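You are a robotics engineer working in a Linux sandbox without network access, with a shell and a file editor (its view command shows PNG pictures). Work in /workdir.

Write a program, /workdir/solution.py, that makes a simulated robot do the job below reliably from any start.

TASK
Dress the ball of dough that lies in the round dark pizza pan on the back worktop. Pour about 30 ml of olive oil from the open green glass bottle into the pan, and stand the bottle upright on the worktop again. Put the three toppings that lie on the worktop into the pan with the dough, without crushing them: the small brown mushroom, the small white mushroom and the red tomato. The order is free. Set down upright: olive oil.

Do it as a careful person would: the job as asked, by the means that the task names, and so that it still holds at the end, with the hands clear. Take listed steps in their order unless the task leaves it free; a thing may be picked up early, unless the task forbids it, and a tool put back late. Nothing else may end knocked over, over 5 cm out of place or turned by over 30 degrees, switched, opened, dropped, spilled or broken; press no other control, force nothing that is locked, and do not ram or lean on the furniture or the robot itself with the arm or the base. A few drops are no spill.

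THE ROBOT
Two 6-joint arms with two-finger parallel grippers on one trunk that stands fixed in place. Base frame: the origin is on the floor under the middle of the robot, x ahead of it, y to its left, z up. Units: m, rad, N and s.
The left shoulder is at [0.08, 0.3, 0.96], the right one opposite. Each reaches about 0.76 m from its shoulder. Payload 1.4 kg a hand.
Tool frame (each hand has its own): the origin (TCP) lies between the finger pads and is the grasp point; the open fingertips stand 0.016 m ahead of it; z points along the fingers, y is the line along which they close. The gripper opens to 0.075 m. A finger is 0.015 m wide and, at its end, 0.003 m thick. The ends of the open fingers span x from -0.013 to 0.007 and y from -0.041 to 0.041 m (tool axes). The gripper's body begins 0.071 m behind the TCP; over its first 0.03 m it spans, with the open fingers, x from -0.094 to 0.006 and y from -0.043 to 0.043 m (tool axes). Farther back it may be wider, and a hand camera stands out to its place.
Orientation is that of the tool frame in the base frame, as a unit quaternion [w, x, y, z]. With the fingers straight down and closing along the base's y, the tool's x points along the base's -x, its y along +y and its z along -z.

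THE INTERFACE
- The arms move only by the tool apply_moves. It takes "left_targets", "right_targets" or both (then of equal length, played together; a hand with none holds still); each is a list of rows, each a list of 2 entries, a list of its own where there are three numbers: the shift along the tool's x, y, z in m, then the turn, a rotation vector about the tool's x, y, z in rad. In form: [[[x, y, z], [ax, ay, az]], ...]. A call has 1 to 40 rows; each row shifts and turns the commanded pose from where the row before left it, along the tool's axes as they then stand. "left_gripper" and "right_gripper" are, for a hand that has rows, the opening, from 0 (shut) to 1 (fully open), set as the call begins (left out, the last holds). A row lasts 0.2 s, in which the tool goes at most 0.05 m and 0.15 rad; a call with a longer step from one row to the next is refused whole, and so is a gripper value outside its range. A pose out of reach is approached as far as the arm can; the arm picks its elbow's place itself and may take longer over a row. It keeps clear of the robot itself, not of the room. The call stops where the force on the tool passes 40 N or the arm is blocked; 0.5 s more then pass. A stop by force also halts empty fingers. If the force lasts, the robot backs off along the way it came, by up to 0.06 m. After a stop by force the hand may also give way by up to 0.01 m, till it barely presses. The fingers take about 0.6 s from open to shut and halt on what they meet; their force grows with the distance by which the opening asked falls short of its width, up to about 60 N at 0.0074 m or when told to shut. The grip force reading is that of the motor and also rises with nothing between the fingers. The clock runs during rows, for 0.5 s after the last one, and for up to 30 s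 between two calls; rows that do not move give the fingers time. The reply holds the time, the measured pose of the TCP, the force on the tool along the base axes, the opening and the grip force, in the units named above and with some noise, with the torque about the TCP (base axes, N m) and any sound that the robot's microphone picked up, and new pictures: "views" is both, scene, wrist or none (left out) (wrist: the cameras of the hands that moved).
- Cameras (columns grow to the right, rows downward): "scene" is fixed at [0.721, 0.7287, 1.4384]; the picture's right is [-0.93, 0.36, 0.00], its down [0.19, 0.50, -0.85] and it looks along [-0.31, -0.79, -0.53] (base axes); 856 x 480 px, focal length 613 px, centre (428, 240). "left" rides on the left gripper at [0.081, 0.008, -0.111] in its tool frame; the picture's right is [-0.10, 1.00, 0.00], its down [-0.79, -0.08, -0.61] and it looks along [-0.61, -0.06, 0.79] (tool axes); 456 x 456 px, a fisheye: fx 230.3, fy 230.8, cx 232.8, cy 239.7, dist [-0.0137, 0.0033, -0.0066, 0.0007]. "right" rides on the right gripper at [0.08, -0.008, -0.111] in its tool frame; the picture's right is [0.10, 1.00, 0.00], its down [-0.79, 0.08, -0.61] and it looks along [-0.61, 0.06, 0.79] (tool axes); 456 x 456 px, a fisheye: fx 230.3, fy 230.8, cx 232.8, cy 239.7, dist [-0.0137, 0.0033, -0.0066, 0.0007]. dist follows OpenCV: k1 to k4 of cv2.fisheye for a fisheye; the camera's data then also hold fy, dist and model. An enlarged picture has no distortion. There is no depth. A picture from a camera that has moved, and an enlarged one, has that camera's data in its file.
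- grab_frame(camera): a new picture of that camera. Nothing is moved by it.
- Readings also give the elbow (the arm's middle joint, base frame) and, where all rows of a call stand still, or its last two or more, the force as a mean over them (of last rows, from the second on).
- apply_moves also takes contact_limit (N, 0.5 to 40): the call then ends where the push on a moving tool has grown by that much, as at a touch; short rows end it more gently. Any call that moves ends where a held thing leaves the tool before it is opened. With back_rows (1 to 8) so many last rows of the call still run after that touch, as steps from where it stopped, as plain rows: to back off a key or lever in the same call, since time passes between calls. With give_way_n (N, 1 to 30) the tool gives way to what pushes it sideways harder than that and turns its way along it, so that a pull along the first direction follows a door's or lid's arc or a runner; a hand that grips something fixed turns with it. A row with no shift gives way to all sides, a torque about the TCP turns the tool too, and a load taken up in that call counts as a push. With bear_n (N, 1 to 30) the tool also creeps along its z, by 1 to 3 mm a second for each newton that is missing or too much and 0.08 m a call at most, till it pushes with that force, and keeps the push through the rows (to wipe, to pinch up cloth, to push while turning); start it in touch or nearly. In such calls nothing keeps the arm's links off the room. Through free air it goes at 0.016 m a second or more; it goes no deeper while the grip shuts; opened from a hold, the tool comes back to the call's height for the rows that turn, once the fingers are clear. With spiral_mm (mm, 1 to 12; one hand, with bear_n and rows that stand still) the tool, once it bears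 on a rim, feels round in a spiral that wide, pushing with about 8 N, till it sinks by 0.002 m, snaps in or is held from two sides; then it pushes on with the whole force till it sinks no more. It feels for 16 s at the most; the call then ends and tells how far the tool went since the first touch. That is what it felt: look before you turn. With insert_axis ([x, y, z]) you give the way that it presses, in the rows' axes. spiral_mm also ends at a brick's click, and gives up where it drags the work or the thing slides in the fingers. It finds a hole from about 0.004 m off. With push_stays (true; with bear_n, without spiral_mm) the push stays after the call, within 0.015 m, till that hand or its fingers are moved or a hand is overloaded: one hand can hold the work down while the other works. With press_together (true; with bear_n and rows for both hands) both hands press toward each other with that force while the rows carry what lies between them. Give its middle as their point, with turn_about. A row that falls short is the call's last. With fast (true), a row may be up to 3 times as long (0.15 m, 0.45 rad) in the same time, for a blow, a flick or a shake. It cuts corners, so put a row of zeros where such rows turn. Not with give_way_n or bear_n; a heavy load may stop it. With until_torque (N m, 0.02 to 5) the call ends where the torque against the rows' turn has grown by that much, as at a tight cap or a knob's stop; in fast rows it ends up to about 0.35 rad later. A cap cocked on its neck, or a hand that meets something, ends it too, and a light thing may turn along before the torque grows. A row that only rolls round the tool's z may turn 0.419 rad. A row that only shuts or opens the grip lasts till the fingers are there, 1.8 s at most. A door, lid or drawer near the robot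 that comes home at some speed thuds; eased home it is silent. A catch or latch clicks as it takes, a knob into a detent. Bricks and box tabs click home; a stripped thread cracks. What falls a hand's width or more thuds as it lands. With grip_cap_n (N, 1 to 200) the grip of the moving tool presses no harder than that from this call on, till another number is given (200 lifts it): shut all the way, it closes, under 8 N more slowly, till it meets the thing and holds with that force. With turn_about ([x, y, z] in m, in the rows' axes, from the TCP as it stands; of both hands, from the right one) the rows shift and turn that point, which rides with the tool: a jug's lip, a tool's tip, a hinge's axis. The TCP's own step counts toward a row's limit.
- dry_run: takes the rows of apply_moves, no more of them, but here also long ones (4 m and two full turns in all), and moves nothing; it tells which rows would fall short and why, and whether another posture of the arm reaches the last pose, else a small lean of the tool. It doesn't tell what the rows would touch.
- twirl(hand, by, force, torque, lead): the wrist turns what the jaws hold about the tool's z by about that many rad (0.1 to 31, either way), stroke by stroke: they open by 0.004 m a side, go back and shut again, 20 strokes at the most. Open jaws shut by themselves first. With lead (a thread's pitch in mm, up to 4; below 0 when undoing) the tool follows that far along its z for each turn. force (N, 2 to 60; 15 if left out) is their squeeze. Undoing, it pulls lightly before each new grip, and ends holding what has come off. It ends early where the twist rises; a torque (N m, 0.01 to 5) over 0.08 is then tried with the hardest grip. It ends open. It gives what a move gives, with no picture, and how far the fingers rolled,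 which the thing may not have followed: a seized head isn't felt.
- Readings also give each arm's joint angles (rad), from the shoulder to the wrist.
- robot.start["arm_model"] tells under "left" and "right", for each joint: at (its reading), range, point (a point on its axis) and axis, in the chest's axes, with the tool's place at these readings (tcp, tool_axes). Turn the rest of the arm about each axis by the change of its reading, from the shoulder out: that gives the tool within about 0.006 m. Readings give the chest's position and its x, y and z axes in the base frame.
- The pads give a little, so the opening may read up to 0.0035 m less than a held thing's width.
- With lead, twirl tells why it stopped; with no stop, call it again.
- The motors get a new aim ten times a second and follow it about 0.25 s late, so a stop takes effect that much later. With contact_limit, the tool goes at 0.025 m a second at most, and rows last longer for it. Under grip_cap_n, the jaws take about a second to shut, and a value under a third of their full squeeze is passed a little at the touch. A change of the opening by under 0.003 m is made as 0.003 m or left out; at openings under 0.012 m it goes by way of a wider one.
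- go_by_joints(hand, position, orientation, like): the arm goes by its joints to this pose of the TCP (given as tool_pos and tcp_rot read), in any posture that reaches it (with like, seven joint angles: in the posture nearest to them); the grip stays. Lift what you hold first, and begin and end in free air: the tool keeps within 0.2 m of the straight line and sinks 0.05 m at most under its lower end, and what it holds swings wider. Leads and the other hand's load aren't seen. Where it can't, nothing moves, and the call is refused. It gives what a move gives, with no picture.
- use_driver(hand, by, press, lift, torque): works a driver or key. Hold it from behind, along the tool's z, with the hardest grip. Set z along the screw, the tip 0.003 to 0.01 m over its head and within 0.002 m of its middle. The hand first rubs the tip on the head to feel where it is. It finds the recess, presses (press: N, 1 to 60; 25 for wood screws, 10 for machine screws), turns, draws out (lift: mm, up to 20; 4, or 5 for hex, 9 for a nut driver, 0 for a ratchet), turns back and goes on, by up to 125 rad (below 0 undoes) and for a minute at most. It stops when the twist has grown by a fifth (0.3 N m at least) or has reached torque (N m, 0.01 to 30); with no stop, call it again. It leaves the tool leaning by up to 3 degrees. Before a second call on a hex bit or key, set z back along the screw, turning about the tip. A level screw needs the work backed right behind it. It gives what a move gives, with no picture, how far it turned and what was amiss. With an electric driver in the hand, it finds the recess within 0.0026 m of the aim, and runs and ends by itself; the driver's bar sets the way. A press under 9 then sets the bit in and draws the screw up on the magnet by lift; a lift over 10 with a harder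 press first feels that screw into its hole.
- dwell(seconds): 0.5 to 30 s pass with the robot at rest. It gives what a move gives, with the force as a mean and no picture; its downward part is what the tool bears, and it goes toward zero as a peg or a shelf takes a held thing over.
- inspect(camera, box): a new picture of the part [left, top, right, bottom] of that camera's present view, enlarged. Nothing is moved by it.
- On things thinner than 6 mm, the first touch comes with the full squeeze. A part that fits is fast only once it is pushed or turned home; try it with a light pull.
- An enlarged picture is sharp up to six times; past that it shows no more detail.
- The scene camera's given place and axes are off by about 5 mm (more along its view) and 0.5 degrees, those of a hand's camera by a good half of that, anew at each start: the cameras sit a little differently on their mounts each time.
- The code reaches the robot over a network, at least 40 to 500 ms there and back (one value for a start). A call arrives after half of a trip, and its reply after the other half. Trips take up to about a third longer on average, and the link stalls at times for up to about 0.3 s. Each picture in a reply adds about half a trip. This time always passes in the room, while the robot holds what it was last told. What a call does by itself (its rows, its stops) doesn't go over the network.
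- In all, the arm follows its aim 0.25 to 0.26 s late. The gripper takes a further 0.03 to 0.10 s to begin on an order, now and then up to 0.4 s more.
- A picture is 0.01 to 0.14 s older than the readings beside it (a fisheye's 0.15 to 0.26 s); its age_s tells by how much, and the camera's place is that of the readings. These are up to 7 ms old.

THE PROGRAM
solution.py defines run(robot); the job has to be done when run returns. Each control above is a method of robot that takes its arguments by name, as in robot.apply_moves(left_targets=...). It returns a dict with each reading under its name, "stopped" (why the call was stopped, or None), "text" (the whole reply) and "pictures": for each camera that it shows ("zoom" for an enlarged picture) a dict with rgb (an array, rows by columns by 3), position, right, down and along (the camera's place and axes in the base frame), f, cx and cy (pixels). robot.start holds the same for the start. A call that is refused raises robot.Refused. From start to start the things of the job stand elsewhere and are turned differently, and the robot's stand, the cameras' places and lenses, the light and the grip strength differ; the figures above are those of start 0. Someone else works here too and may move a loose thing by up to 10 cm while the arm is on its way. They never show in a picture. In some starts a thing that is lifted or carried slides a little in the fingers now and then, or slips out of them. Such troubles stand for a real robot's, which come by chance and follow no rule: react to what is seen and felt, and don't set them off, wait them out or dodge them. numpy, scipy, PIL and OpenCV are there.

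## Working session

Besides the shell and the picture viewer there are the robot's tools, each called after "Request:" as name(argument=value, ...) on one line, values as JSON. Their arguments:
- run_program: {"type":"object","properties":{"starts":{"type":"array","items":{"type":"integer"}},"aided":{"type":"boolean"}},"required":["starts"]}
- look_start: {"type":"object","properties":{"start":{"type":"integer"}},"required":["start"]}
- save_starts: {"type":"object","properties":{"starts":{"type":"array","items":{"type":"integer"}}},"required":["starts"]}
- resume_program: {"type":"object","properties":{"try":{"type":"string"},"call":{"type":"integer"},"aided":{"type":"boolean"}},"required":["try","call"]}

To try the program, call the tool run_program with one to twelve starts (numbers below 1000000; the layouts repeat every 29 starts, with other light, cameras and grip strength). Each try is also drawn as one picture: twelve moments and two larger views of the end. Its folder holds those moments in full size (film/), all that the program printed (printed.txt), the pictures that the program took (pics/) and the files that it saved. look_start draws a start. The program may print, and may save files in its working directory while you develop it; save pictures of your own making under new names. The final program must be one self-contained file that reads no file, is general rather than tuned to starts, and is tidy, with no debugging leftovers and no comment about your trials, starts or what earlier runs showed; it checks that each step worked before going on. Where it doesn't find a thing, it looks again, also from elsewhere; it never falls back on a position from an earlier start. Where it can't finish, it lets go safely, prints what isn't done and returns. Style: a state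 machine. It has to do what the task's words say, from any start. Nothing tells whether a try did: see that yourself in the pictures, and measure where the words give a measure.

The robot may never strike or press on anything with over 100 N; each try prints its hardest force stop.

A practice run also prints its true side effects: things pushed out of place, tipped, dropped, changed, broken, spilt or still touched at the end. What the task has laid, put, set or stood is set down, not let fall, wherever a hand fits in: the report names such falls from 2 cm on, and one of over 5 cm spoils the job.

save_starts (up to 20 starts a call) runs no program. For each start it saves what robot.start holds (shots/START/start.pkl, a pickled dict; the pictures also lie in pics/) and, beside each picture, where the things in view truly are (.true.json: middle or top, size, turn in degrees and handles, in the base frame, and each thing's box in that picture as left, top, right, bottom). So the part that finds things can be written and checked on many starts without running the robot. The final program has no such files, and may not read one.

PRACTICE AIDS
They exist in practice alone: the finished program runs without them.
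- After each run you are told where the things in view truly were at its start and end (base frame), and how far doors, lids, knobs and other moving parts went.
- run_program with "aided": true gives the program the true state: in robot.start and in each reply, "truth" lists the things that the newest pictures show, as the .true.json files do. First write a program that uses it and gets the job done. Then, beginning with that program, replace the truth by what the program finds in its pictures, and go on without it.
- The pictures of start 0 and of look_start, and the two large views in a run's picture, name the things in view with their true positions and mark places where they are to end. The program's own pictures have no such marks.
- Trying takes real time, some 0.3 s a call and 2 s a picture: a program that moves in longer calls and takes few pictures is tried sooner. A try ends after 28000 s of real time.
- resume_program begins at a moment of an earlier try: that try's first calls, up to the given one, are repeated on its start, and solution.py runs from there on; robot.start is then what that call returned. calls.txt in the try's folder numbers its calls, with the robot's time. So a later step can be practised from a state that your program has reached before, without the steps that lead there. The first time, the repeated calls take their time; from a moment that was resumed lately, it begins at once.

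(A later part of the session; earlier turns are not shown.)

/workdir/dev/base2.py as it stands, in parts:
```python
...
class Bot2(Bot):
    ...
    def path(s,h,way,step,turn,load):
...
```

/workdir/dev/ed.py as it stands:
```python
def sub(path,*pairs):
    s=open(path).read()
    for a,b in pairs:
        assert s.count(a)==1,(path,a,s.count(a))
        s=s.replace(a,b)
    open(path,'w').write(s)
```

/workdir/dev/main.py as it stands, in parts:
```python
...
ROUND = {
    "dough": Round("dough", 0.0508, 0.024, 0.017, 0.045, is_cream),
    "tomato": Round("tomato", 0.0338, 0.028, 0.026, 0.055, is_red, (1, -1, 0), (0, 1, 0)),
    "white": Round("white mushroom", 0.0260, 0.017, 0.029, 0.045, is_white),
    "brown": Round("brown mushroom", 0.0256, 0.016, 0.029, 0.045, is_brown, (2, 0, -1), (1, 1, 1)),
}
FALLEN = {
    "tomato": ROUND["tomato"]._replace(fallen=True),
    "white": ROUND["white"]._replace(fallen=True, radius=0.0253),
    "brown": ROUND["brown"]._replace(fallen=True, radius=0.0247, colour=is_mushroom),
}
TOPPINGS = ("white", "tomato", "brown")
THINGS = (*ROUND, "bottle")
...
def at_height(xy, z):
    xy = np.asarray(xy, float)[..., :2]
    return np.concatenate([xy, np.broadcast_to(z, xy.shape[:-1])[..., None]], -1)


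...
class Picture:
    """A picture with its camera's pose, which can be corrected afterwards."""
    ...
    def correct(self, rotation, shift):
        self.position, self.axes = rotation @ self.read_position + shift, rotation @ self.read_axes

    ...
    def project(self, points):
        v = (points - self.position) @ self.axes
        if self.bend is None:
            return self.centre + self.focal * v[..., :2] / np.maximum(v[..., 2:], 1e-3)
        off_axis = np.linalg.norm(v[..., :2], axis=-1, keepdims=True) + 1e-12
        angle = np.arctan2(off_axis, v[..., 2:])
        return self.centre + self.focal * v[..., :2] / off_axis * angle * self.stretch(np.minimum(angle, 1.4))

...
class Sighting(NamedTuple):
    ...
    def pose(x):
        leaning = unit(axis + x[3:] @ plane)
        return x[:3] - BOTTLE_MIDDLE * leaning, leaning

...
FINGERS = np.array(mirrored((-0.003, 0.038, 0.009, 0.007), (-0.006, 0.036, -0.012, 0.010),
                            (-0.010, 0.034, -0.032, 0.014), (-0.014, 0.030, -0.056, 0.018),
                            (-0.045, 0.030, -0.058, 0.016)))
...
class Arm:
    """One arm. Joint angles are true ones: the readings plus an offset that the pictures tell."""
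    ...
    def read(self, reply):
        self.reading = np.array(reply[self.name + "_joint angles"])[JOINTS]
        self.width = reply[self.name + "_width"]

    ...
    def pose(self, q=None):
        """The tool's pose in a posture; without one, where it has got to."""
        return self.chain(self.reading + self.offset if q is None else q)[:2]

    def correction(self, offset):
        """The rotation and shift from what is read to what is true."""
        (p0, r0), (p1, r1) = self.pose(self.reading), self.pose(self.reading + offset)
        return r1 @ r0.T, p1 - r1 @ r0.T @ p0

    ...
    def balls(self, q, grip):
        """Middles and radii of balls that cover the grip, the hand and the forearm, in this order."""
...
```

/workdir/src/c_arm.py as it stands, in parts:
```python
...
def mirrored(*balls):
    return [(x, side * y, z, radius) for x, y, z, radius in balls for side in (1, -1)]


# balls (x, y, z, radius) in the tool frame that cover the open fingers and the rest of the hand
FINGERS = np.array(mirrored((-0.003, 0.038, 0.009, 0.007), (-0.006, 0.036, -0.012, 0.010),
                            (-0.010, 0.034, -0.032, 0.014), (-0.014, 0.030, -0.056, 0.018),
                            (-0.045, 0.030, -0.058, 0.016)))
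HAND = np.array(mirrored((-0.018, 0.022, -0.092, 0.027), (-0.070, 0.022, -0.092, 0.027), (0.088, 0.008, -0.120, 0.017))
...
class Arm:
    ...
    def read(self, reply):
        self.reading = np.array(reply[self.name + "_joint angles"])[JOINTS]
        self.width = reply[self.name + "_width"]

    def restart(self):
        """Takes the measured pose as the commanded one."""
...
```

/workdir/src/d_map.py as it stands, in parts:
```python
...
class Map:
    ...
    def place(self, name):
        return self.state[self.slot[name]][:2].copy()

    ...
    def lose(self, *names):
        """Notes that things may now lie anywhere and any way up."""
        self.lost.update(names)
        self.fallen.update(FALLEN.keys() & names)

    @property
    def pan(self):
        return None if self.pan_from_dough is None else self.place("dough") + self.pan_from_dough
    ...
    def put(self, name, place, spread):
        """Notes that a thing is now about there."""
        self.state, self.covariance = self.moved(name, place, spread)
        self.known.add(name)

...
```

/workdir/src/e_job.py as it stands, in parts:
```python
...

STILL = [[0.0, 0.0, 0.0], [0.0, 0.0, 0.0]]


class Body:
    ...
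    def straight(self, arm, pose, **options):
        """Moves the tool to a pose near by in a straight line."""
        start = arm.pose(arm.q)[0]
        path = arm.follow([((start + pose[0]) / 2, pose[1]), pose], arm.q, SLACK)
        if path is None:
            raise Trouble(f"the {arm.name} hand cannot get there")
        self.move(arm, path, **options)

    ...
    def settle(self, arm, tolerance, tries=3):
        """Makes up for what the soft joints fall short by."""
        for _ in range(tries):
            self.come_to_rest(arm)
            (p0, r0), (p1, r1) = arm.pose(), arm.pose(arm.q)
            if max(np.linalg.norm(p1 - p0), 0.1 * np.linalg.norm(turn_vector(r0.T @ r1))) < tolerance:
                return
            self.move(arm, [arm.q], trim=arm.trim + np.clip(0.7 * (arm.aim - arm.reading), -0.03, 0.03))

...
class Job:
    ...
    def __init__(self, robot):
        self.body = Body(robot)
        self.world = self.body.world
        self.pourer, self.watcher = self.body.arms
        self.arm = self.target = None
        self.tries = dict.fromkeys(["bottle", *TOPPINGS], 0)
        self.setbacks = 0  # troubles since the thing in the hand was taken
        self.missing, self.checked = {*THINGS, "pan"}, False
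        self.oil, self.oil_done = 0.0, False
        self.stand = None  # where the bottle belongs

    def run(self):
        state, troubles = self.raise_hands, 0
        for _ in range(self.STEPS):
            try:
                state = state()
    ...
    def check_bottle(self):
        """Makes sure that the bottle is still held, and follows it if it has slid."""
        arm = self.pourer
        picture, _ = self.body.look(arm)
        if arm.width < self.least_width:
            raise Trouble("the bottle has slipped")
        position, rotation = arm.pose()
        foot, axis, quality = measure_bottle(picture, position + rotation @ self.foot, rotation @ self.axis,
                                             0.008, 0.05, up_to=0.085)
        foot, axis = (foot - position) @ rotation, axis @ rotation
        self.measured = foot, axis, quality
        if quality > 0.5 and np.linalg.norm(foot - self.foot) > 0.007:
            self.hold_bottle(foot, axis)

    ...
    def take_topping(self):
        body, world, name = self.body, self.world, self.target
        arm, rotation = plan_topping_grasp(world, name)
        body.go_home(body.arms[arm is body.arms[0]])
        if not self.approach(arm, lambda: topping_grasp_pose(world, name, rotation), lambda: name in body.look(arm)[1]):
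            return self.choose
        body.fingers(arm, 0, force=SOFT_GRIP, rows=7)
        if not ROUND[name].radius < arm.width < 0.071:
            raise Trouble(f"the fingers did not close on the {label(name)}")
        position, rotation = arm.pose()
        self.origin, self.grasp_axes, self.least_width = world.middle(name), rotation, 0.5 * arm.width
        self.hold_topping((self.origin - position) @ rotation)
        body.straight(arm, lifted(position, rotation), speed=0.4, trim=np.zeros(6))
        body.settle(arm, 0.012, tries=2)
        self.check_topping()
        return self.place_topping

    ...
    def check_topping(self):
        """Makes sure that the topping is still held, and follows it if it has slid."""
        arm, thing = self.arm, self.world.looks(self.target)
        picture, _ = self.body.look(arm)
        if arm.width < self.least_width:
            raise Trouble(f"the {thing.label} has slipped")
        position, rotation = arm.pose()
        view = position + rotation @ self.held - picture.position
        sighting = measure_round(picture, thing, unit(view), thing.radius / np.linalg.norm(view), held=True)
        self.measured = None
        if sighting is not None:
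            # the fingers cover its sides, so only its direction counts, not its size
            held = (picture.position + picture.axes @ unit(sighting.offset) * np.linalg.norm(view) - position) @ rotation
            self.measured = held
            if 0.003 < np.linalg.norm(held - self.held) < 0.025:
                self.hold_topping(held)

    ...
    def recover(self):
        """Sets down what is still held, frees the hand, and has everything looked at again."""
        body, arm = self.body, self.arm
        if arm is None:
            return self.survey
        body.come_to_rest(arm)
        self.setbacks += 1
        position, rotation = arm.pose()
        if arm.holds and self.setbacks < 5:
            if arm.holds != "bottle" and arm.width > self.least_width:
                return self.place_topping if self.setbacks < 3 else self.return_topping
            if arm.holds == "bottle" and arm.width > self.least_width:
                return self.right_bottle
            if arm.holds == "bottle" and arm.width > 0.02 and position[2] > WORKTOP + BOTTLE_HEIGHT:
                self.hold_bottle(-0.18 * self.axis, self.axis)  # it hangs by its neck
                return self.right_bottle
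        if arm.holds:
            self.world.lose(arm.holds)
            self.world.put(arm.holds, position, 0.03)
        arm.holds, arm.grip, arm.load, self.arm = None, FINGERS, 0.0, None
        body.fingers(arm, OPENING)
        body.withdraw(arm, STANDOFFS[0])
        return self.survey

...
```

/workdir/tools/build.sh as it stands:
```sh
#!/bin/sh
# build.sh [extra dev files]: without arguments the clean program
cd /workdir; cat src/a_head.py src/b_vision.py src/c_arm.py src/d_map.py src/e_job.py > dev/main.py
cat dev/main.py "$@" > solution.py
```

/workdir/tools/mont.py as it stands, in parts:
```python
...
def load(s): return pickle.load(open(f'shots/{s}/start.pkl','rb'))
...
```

View /workdir/view/a.png

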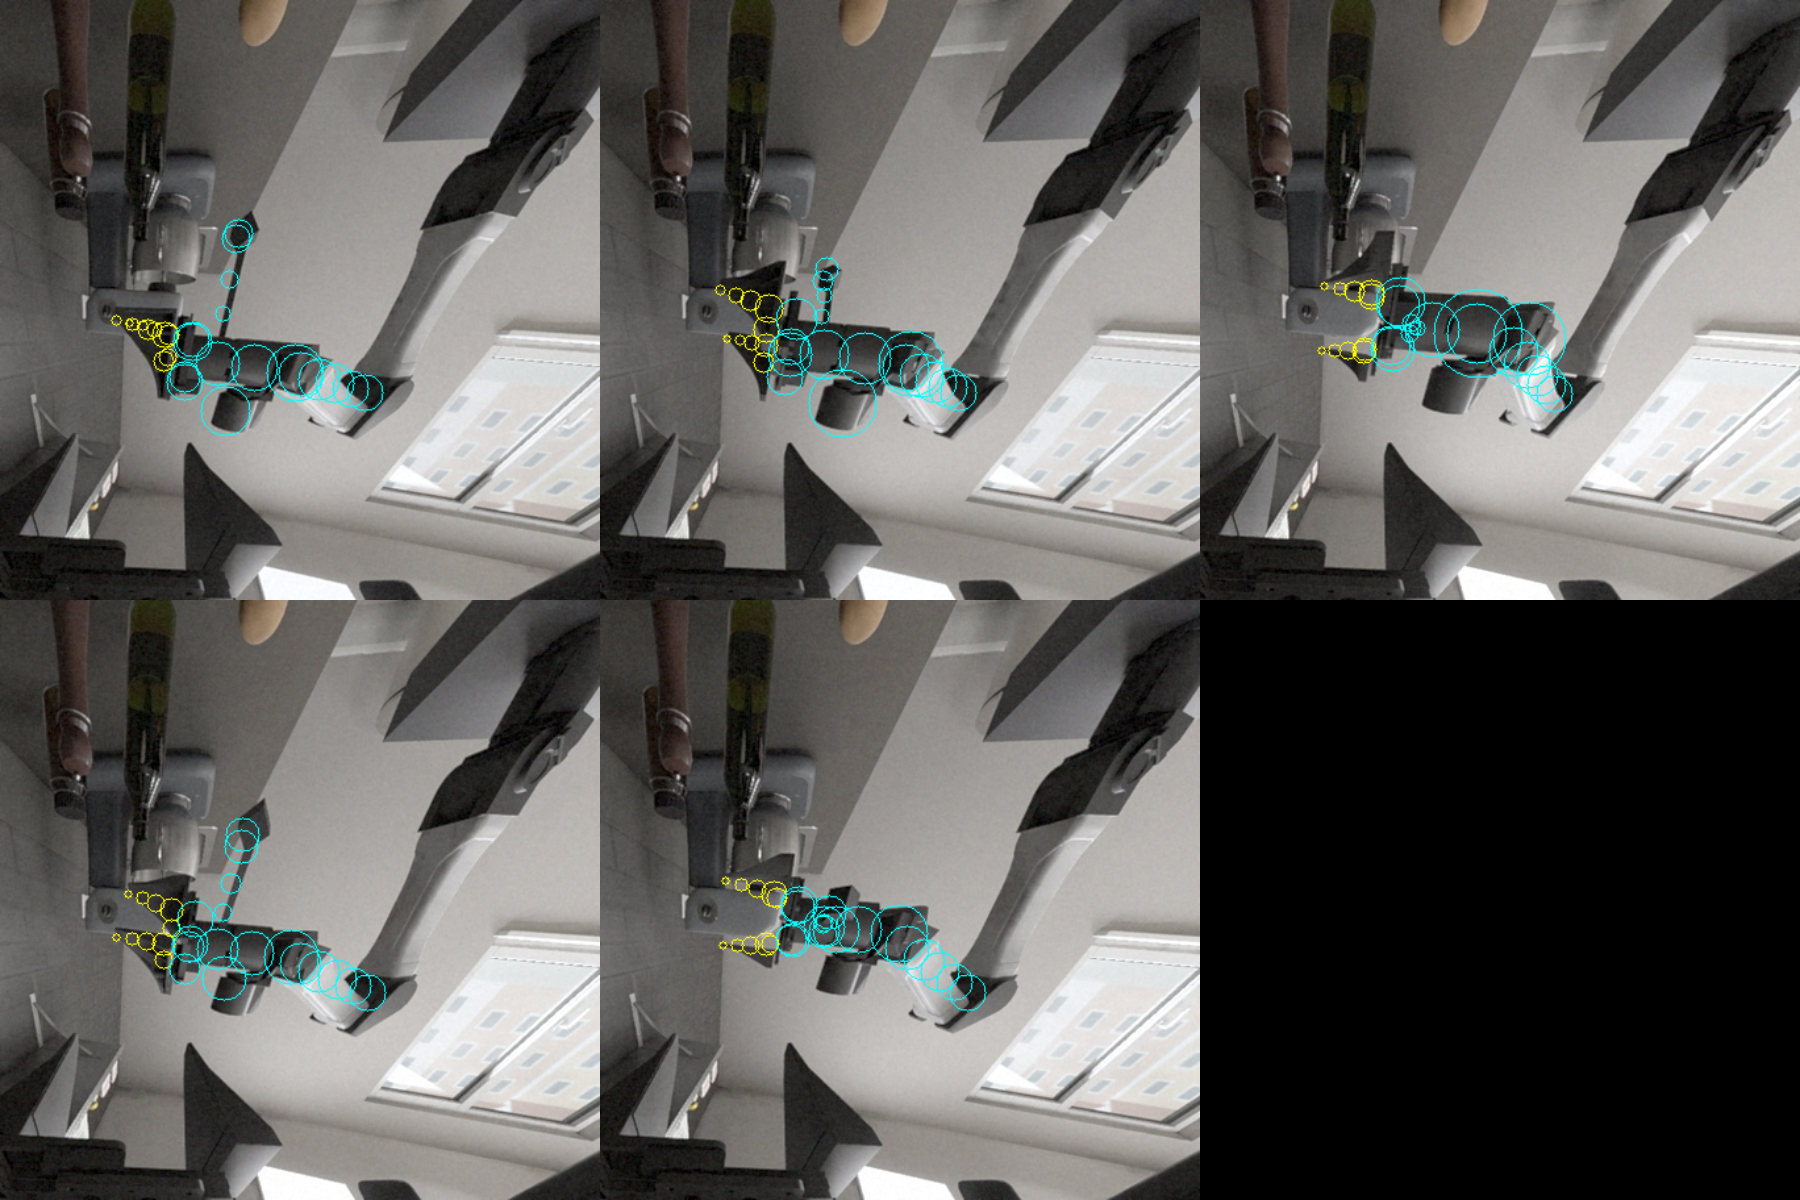

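```bash
cd /workdir && cat > dev/hand3.py <<'EOF'
import sys;sys.path.insert(0,'dev')
from main import *
import pickle
L=pickle.load(open('runs/024_start23/log.pkl','rb'));arms=Arm('left',L[0][2]),Arm('right',L[0][2]);ims=[]
for i,(n,kw,r,note) in enumerate(L[1:],1):
    if 'left_joint angles' in r:
        for a in arms:a.read(r)
    if n=='inspect':
        p=Picture(r['pictures']['zoom']);p.correct(*arms[1].correction(note['x'][6:12]))
        a=arms[0];pos,rot=a.pose(a.reading+note['x'][:6])
        print(a.width,np.round((p.position-pos)@rot,3),p.size)
        m,rr=a.balls(a.reading+note['x'][:6],FINGERS)
        c0=p.project(pos+rot@[-.02,0,-.06]);h=p.size[0]*.17;S=600/(2*h)
        M=np.array([[S,0,-(c0[0]-h)*S],[0,S,-(c0[1]-h)*S]])
        im=cv2.warpAffine((255*np.clip(p.rgb/150,0,1)**.6).astype(np.uint8)[...,::-1].copy(),M,(600,600),flags=cv2.INTER_CUBIC)
        P=lambda c:tuple(int(x) for x in M@np.r_[p.project(c),1])
        if len(sys.argv)>1:
          for k,(c,R) in enumerate(zip(m,rr)):
            v=(c-p.position)@p.axes
            cv2.circle(im,P(c),int(S*p.focal[0]*R/v[2]),(0,255,255) if k<len(FINGERS) else (255,255,0),1)
        else:
          B=[(x,y,z) for x in(-.094,.006) for y in(-.043,.043) for z in(-.071,-.101)]
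          for u in B:
            for v in B:
                if sum(np.array(u)!=np.array(v))==1:cv2.line(im,P(pos+rot@u),P(pos+rot@v),(0,255,0),1)
          for y in(-.039,.039):cv2.circle(im,P(pos+rot@[-.003,y,.016]),3,(0,0,255),-1)
        ims.append(im)
ims.append(0*ims[0])
cv2.imwrite('view/a.png',np.vstack([np.hstack(ims[:3]),np.hstack(ims[3:6])]))
EOF
python dev/hand3.py
```

```text
0.0749 [-0.007 -0.362 -0.086] [456 456]
0.0749 [-0.263 -0.251 -0.085] [456 456]
0.0749 [-0.363  0.001 -0.084] [456 456]
0.0749 [ 0.243 -0.265 -0.088] [456 456]
0.0749 [ 0.361 -0.012 -0.085] [456 456]
```

View /workdir/view/a.png

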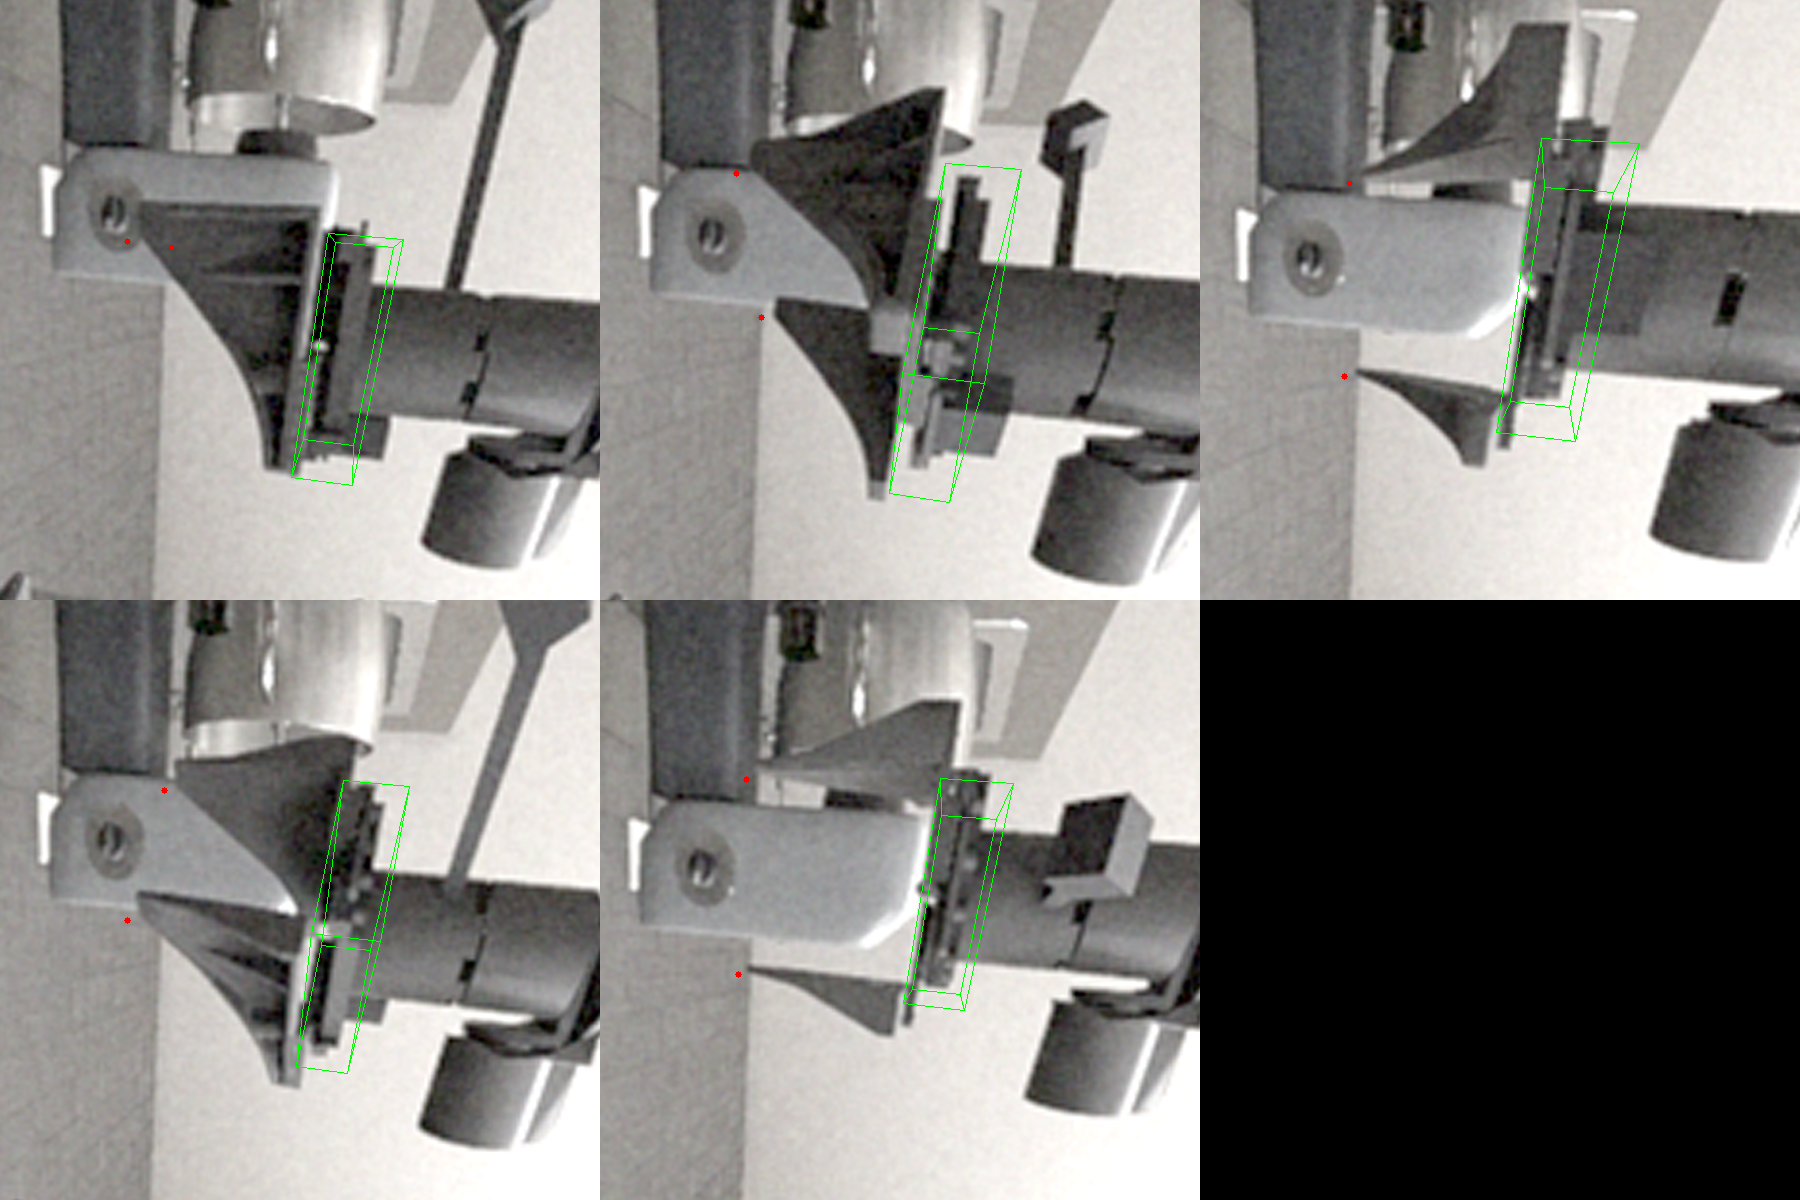

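```bash
cd /workdir && cat > /tmp/e1.py <<'EOF'
import sys;sys.path.insert(0,'dev')
from ed import sub
sub('src/c_arm.py',
('''FINGERS = np.array(mirrored((-0.003, 0.038, 0.009, 0.007), (-0.006, 0.036, -0.012, 0.010),
                            (-0.010, 0.034, -0.032, 0.014), (-0.014, 0.030, -0.056, 0.018),
                            (-0.045, 0.030, -0.058, 0.016)))''',
'''FINGERS = np.array(mirrored((-0.003, 0.038, 0.009, 0.007), (-0.007, 0.040, -0.011, 0.011),
                            (-0.010, 0.044, -0.032, 0.015), (-0.034, 0.042, -0.033, 0.012),
                            (-0.012, 0.050, -0.056, 0.018), (-0.045, 0.050, -0.056, 0.018),
                            (-0.078, 0.050, -0.060, 0.018)))'''))
EOF
python /tmp/e1.py && tools/build.sh dev/hook.py && python dev/hand3.py 1; grep -n "force" runs/019_start104/calls.txt | head -3; python - <<'EOF'
import pickle
L=pickle.load(open('/workdir/runs/019_start104/log.pkl','rb'))
for n,kw,r,note in L[1:8]:
    print(n,{k:v for k,v in r.items() if 'force' in k})
EOF
```

```text
0.0749 [-0.007 -0.362 -0.086] [456 456]
0.0749 [-0.263 -0.251 -0.085] [456 456]
0.0749 [-0.363  0.001 -0.084] [456 456]
0.0749 [ 0.243 -0.265 -0.088] [456 456]
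0.0749 [ 0.361 -0.012 -0.085] [456 456]
apply_moves {'left_wrist_force': [2.2, 1.3, 2.5], 'left_gripper_force': 0.0, 'right_wrist_force': [0.3, -0.4, -0.1], 'right_gripper_force': 0.1}
apply_moves {'left_wrist_force': [2.2, 1.3, 3.2], 'left_gripper_force': 0.1, 'right_wrist_force': [1.7, -1.0, 2.5], 'right_gripper_force': 0.1}
dwell {'left_wrist_force': [1.9, 0.9, 1.8], 'left_mean force': [1.63, 0.58, 2.51], 'left_gripper_force': 0.0, 'right_wrist_force': [1.3, -1.6, 1.9], 'right_mean force': [1.58, -1.13, 2.25], 'right_gripper_force': 0.1}
grab_frame {}
dwell {'left_wrist_force': [1.2, 1.1, 2.2], 'left_mean force': [1.92, 0.6, 2.31], 'left_gripper_force': 0.0, 'right_wrist_force': [2.5, -0.5, 2.9], 'right_mean force': [2.05, -0.63, 2.41], 'right_gripper_force': 0.1}
grab_frame {}
grab_frame {}
```

View /workdir/view/a.png

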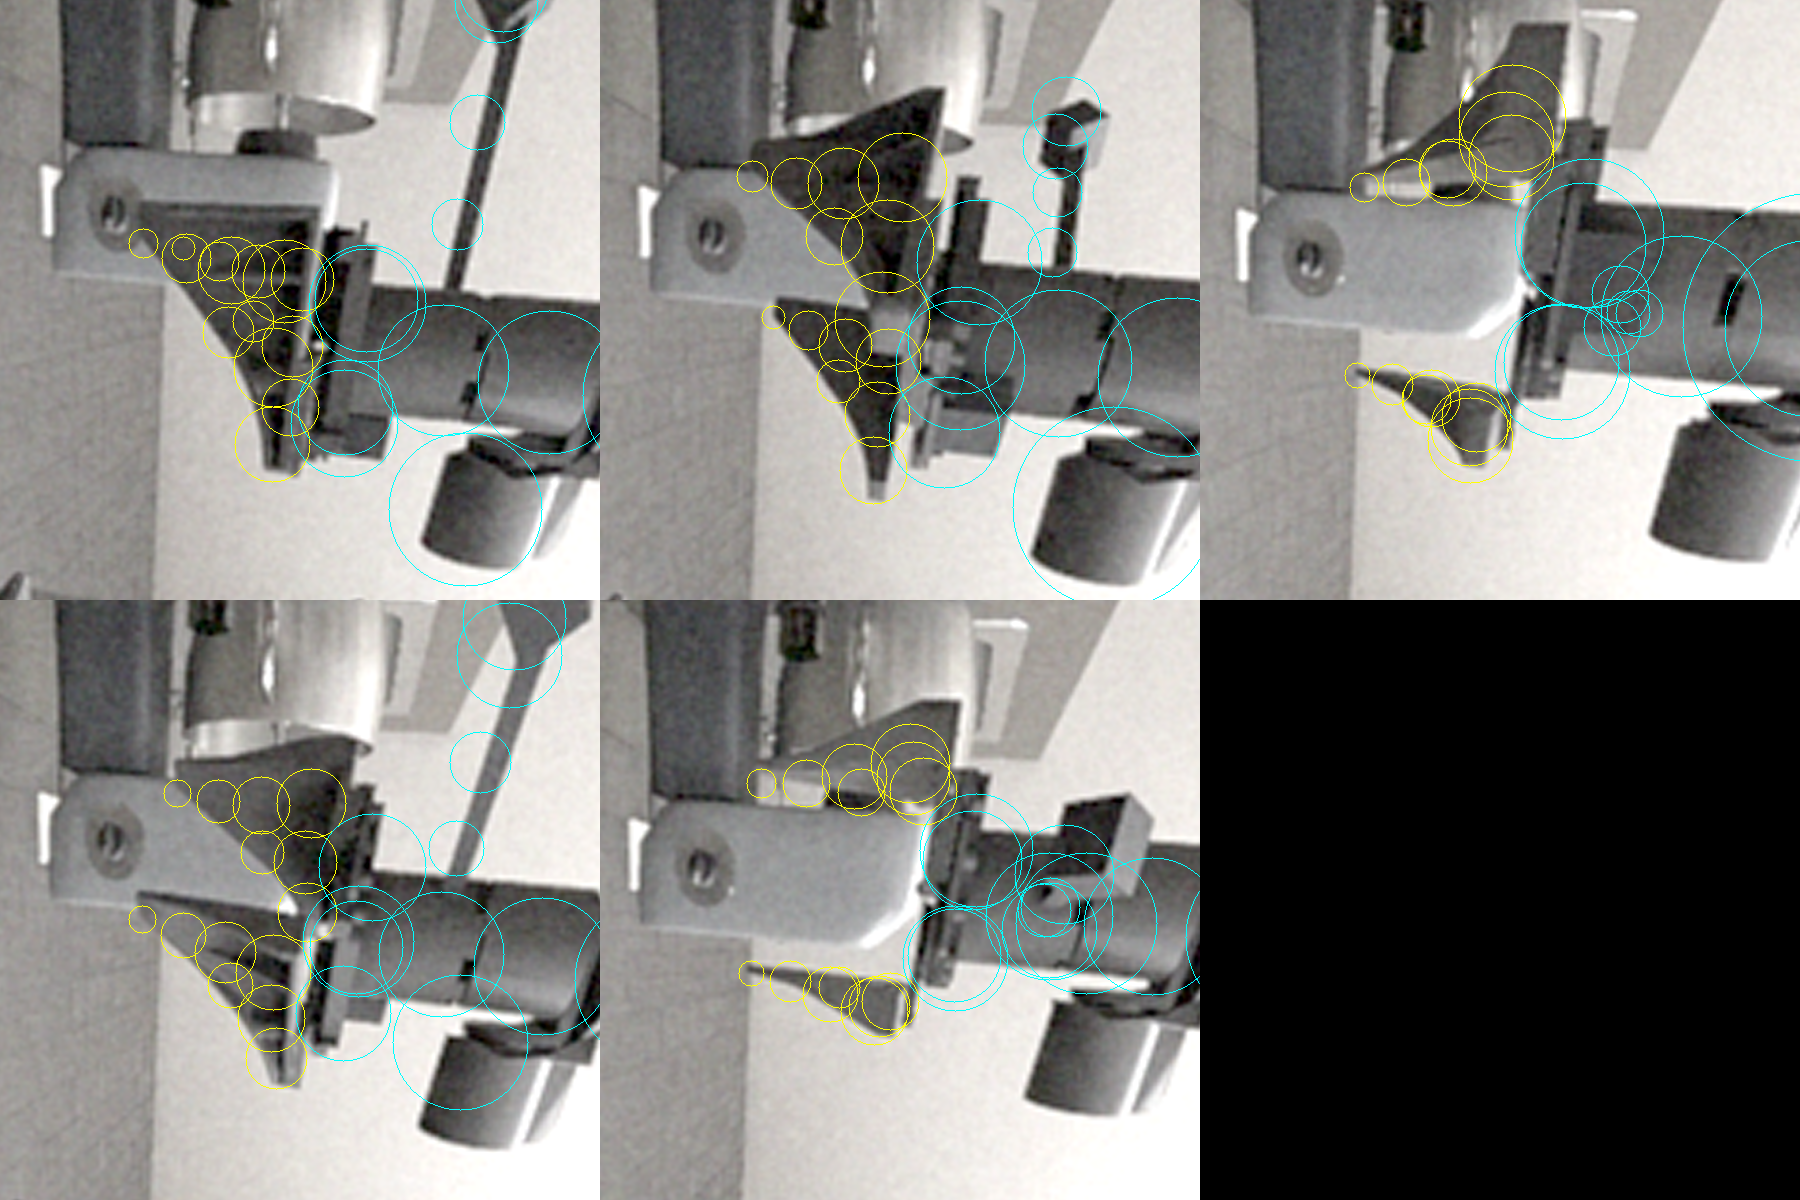

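```bash
cd /workdir && python - <<'EOF'
import pickle,glob,numpy as np
# mean-force Fz statistics at rest per state
from collections import defaultdict
S=defaultdict(list)
for f in sorted(glob.glob('runs/019_*/log.pkl'))+sorted(glob.glob('runs/015_*/log.pkl')):
    L=pickle.load(open(f,'rb'));last=None
    for n,kw,r,note in L[1:]:
        if n=='apply_moves': last='left' if 'left_targets' in kw else 'right'
        if n=='dwell' and last: S[note['state'],note['arms'][last][4]].append(r[last+'_mean force'][2])
for k,v in S.items(): print(k,len(v),np.round(np.percentile(v,[0,5,50,95,100]),1))
EOF
```

```text
('survey', None) 79 [-2.8 -2.2  2.2  2.9  3. ]
('sight_bottle', None) 10 [-2.8 -2.7  1.5  1.8  1.9]
('take_bottle', None) 112 [-0.4 -0.1  0.5  2.1  2.5]
('take_bottle', 'bottle') 26 [-7.3 -7.1 -6.8 -6.2 -6.2]
('carry_bottle', 'bottle') 120 [-7.1 -6.6 -3.  -1.5 -1.4]
('dose', 'bottle') 20 [-3.6 -3.  -2.5 -1.8 -1.8]
('right_bottle', 'bottle') 16 [-5.9 -5.6 -5.  -3.2 -3. ]
('stand_bottle', 'bottle') 78 [-4.6 -4.1 -2.1 -1.  -0.8]
('release_bottle', None) 16 [-1.5 -1.3 -0.5  0.2  0.3]
('take_topping', None) 328 [-1.  -0.3  0.7  2.   2.2]
('take_topping', 'white') 26 [-2.8 -2.8 -2.5 -2.2 -2. ]
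('place_topping', 'white') 88 [-1.8 -1.1  1.3  1.8  2.6]
('place_topping', None) 47 [-1.5 -0.9 -0.1  0.2  0.4]
('take_topping', 'tomato') 36 [-3.9 -3.7 -3.1 -1.2 -1.1]
('place_topping', 'tomato') 88 [-1.7 -0.6  0.5  1.   1.2]
('take_topping', 'brown') 26 [-2.8 -2.7 -2.6 -1.7 -1.5]
('place_topping', 'brown') 86 [-1.5 -1.   1.4  1.8  2.2]
('recover', None) 4 [0.4 0.4 1.1 1.8 1.8]
('search', None) 2 [-2.9 -2.9 -2.6 -2.3 -2.3]
('recover', 'bottle') 2 [0.1 0.1 0.1 0.1 0.1]
('recover', 'tomato') 2 [-1.2 -1.1 -0.4  0.4  0.5]
```

```bash
cd /workdir && cat > /tmp/e2.py <<'EOF'
import sys;sys.path.insert(0,'dev')
from ed import sub
sub('src/c_arm.py',
('''(-0.012, 0.050, -0.056, 0.018), (-0.045, 0.050, -0.056, 0.018),
                            (-0.078, 0.050, -0.060, 0.018)))''','''(-0.012, 0.051, -0.056, 0.018), (-0.045, 0.051, -0.056, 0.018),
                            (-0.078, 0.052, -0.060, 0.018)))'''),
('''        self.width = reply[self.name + "_width"]
''','''        self.width = reply[self.name + "_width"]
        self.upthrust = reply.get(self.name + "_mean force", reply[self.name + "_wrist_force"])[2]
'''))
sub('src/d_map.py',
('''        self.fallen.update(FALLEN.keys() & names)
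''','''        self.fallen.update(FALLEN.keys() & names)
        for name in self.known.intersection(names):
            self.put(name, self.place(name), 0.03)
'''))
sub('src/e_job.py',
('''STILL = [[0.0, 0.0, 0.0], [0.0, 0.0, 0.0]]
''','''STILL = [[0.0, 0.0, 0.0], [0.0, 0.0, 0.0]]
TOUCH = 5.0  # more upward force than the joints' friction explains
'''),
('''        """Makes up for what the soft joints fall short by."""
''','''        """Makes up for what the soft joints fall short by, but eases off if the hand has come down on something."""
'''),
('''            (p0, r0), (p1, r1) = arm.pose(), arm.pose(arm.q)
''','''            (p0, r0), (p1, r1) = arm.pose(), arm.pose(arm.q)
            if arm.upthrust > TOUCH:
                return self.straight(arm, (at_height(p1, p0[2] + 0.003), r1), speed=0.3, trim=np.zeros(6))
'''),
('''        self.measured = foot, axis, quality
''',''),
('''        self.measured = None
''',''),
('''            self.measured = held
''',''),
('''        if not ROUND[name].radius < arm.width < 0.071:
''','''        if not ROUND[name].radius < arm.width < 0.071:
            world.lose(name)
'''),
('''            self.world.lose(arm.holds)
            self.world.put(arm.holds, position, 0.03)
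''','''            self.world.put(arm.holds, position, 0.03)
            self.world.lose(arm.holds)
'''),
('''        self.arm = self.target = None
        self.tries = dict.fromkeys(["bottle", *TOPPINGS], 0)
        self.setbacks = 0  # troubles since the thing in the hand was taken
        self.missing, self.checked = {*THINGS, "pan"}, False
        self.oil, self.oil_done = 0.0, False
        self.stand = None  # where the bottle belongs
''','''        self.tries = dict.fromkeys(["bottle", *TOPPINGS], 0)
        self.missing, self.checked = {*THINGS, "pan"}, False
        self.arm = self.target = None
        self.setbacks, self.least_width = 0, 0.0  # troubles since the grasp; the opening under which it is lost
        self.held = self.origin = self.grasp_axes = None  # the topping in the tool frame; where and how it was taken
        self.foot = self.axis = None  # the bottle in the tool frame
        self.stand = self.stand_yaw = self.stand_trim = None  # where the bottle belongs, and how it was taken there
        self.spot = self.box = self.puddle = None  # where the oil lands, and what the free hand sees of it
        self.tilts, self.oil, self.oil_done = [], 0.0, False
'''))
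EOF
python /tmp/e2.py && tools/build.sh dev/hook.py && awk 'length>120{print FILENAME": "FNR": "length}' src/*.py; python dev/pud.py $(ls runs | grep ^019) 2>&1 | cut -c1-200
```

```text
src/d_map.py: 102: 122
src/d_map.py: 140: 122
src/d_map.py: 262: 124
src/e_job.py: 196: 121
src/e_job.py: 449: 121
019_start104 [456 456] [443.1 443.1]
| 90s 91.9 9.4 | 91s 91.9 10.3 | 92s 92.4 13.0 | 93s 92.4 15.2 | 94s 92.4 17.8 | 96s 92.4 20.1 | 106s 86.7 25.8 | 139s 0.9 18.0 | 
019_start106 [456 456] [435.3 435.3]
91.2 12.6 | 114s 91.2 14.6 | 116s 91.2 16.5 | 118s 91.2 17.7 | 119s 91.6 18.5 | 121s 92.1 19.6 | 132s 86.5 25.2 | 168s 0.8 27.9 | 
019_start108 [456 456] [435.8 435.8]
89.6 16.9 | 102s 90.1 17.8 | 103s 90.4 19.2 | 104s 90.4 21.5 | 106s 90.4 23.5 | 107s 90.4 25.5 | 117s 84.9 28.9 | 151s 1.3 23.9 | 
019_start110 [456 456] [455.6 455.6]
90.9 18.8 | 114s 90.9 20.7 | 116s 90.9 21.8 | 117s 91.4 23.4 | 118s 91.4 24.9 | 120s 91.4 26.1 | 130s 85.5 30.1 | 167s 1.2 32.9 | 
019_start112 [456 456] [437.5 437.5]
88.9 20.2 | 125s 89.4 21.1 | 126s 89.4 22.6 | 128s 89.4 23.3 | 130s 89.8 24.8 | 132s 89.8 26.6 | 142s 83.8 32.9 | 180s 1.5 30.8 | 
019_start114 [456 456] [411.1 411.1]
s 91.9 13.9 | 98s 91.9 16.9 | 99s 91.9 19.5 | 101s 91.9 21.5 | 102s 91.9 23.4 | 103s 91.9 25.0 | 114s 86.3 28.7 | 146s 0.6 29.8 | 
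019_start121 [456 456] [428.2 428.2]
93.2 14.4 | 138s 93.2 17.0 | 140s 93.2 19.5 | 151s 87.6 24.4 | 154s 93.7 23.3 | 156s 93.8 24.1 | 167s 88.0 28.5 | 213s 0.8 31.1 | 
019_start122 [456 456] [441.7 441.7]
91.4 19.8 | 108s 85.3 24.1 | 110s 91.4 24.7 | 112s 91.8 24.8 | 113s 91.8 25.2 | 114s 92.2 25.9 | 124s 86.7 29.7 | 161s 0.5 36.6 | 
019_start127 [456 456] [428.2 428.2]
89.7 14.4 | 158s 90.4 16.6 | 160s 90.5 19.5 | 162s 90.5 21.8 | 164s 90.5 24.0 | 166s 90.5 25.8 | 178s 84.6 29.8 | 222s 0.5 35.3 | 
019_start133 [456 456] [437.7 437.7]
90.6 17.1 | 123s 85.4 20.6 | 126s 90.9 20.9 | 128s 91.2 21.3 | 129s 91.2 22.2 | 131s 91.2 23.5 | 141s 85.8 27.5 | 178s 0.7 21.7 | 
```

View /workdir/view/a.png

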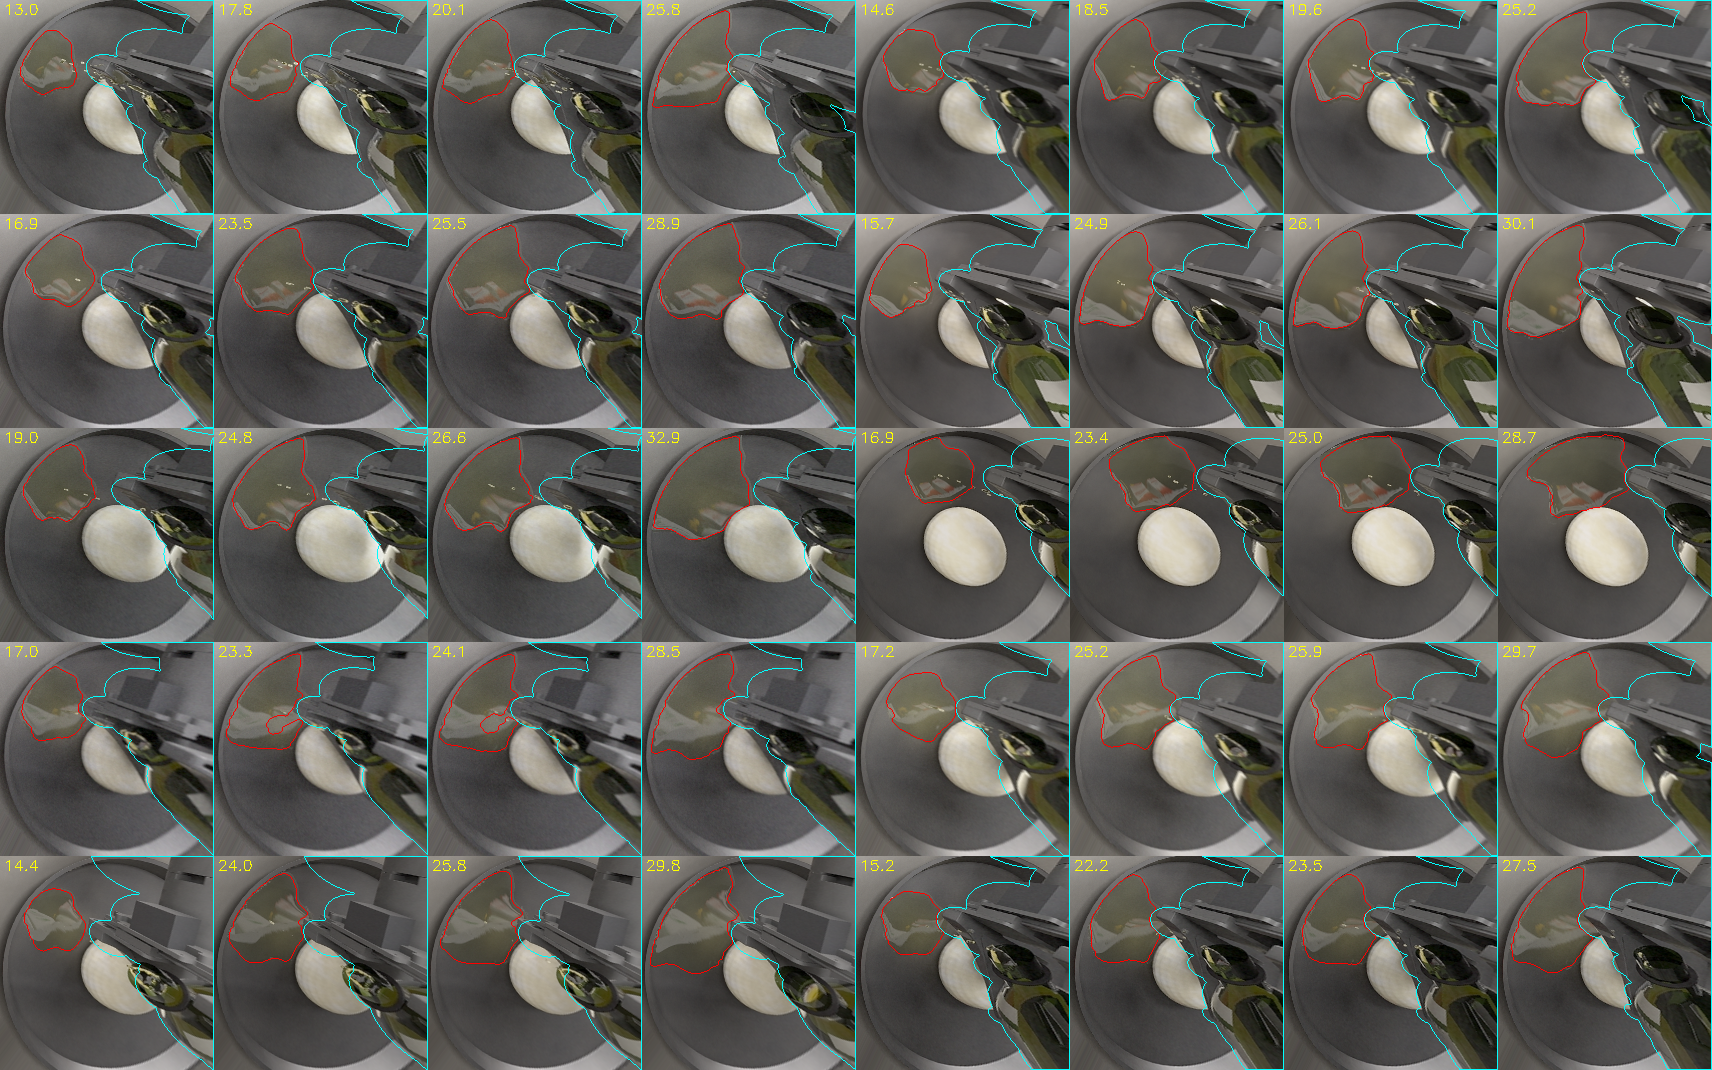

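```bash
cd /workdir && head -c 1500 runs/019_start104/calls.txt; echo; ls runs/019_start104/pics | head -30; cat runs/019_start104/pics/$(ls runs/019_start104/pics | grep left.json | sed -n 3p); ls runs/019_start104
```

```text
1 4.4 s apply_moves
2 8.8 s apply_moves
3 9.9 s dwell
4 9.9 s grab_frame
5 11.1 s dwell
6 11.1 s grab_frame
7 11.2 s grab_frame
8 15.3 s apply_moves
9 17.5 s apply_moves
10 18.6 s dwell
11 18.7 s grab_frame
12 21.2 s apply_moves
13 22.3 s dwell
14 22.4 s grab_frame
15 22.8 s inspect
16 24.4 s apply_moves
17 25.5 s dwell
18 26.4 s apply_moves
19 27.5 s dwell
20 28.6 s dwell
21 28.7 s grab_frame
22 30.6 s apply_moves
23 31.7 s dwell
24 32.8 s dwell
25 32.9 s grab_frame
26 35.0 s apply_moves
27 37.3 s apply_moves
28 39.7 s apply_moves
29 40.8 s dwell
30 41.9 s dwell
31 41.9 s grab_frame
32 43.2 s dwell
33 43.3 s grab_frame
34 49.7 s apply_moves
35 50.8 s dwell
36 51.8 s apply_moves
37 53.0 s dwell
38 54.1 s dwell
39 54.2 s grab_frame
40 54.4 s inspect
41 55.5 s dwell
42 55.6 s grab_frame
43 62.8 s apply_moves
44 63.9 s dwell
45 64.9 s dwell
46 65.0 s grab_frame
47 65.2 s inspect
48 66.3 s apply_moves
49 66.3 s inspect
50 67.4 s apply_moves
51 67.5 s inspect
52 68.5 s apply_moves
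53 68.6 s inspect
54 69.7 s apply_moves
55 69.7 s inspect
56 70.8 s apply_moves
57 70.9 s inspect
58 71.9 s apply_moves
59 72.0 s inspect
60 73.0 s apply_moves
61 73.1 s inspect
62 74.2 s apply_moves
63 74.2 s inspect
64 75.3 s apply_moves
65 75.4 s inspect
66 76.4 s apply_moves
67 76.5 s inspect
68 77.5 s apply_moves
69 77.6 s inspect
70 78.7 s apply_moves
71 78.8 s inspect
72 79.9 s apply_moves
73 79.9 s inspect
74 81.0 s apply_moves
75 81.0 s inspect
76 82.1 s apply_moves
77 82.2 s inspect
78 83.2 s a
000_left.json
000_left.png
000_right.json
000_right.png
000_scene.json
000_scene.png
005_left.json
005_left.png
007_right.json
007_right.png
008_scene.json
008_scene.png
013_left.json
013_left.png
016_left.json
016_left.png
017_zoom.json
017_zoom.png
025_left.json
025_left.png
029_left.json
029_left.png
037_left.json
037_left.png
039_right.json
039_right.png
046_left.json
046_left.png
047_zoom.json
047_zoom.png
{"position": [0.3316, 0.2726, 1.0945], "right": [0.2723, 0.9562, 0.1067], "down": [0.1256, -0.1453, 0.9813], "along": [0.9539, -0.2539, -0.1597], "f": 230.3, "cx": 232.8, "cy": 239.7, "fy": 230.8, "dist": [-0.0137, 0.0033, -0.0066, 0.0007], "model": "fisheye", "age_s": 0.165}calls.txt
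film
film.png
log.pkl
pics
printed.txt
solution.py
```

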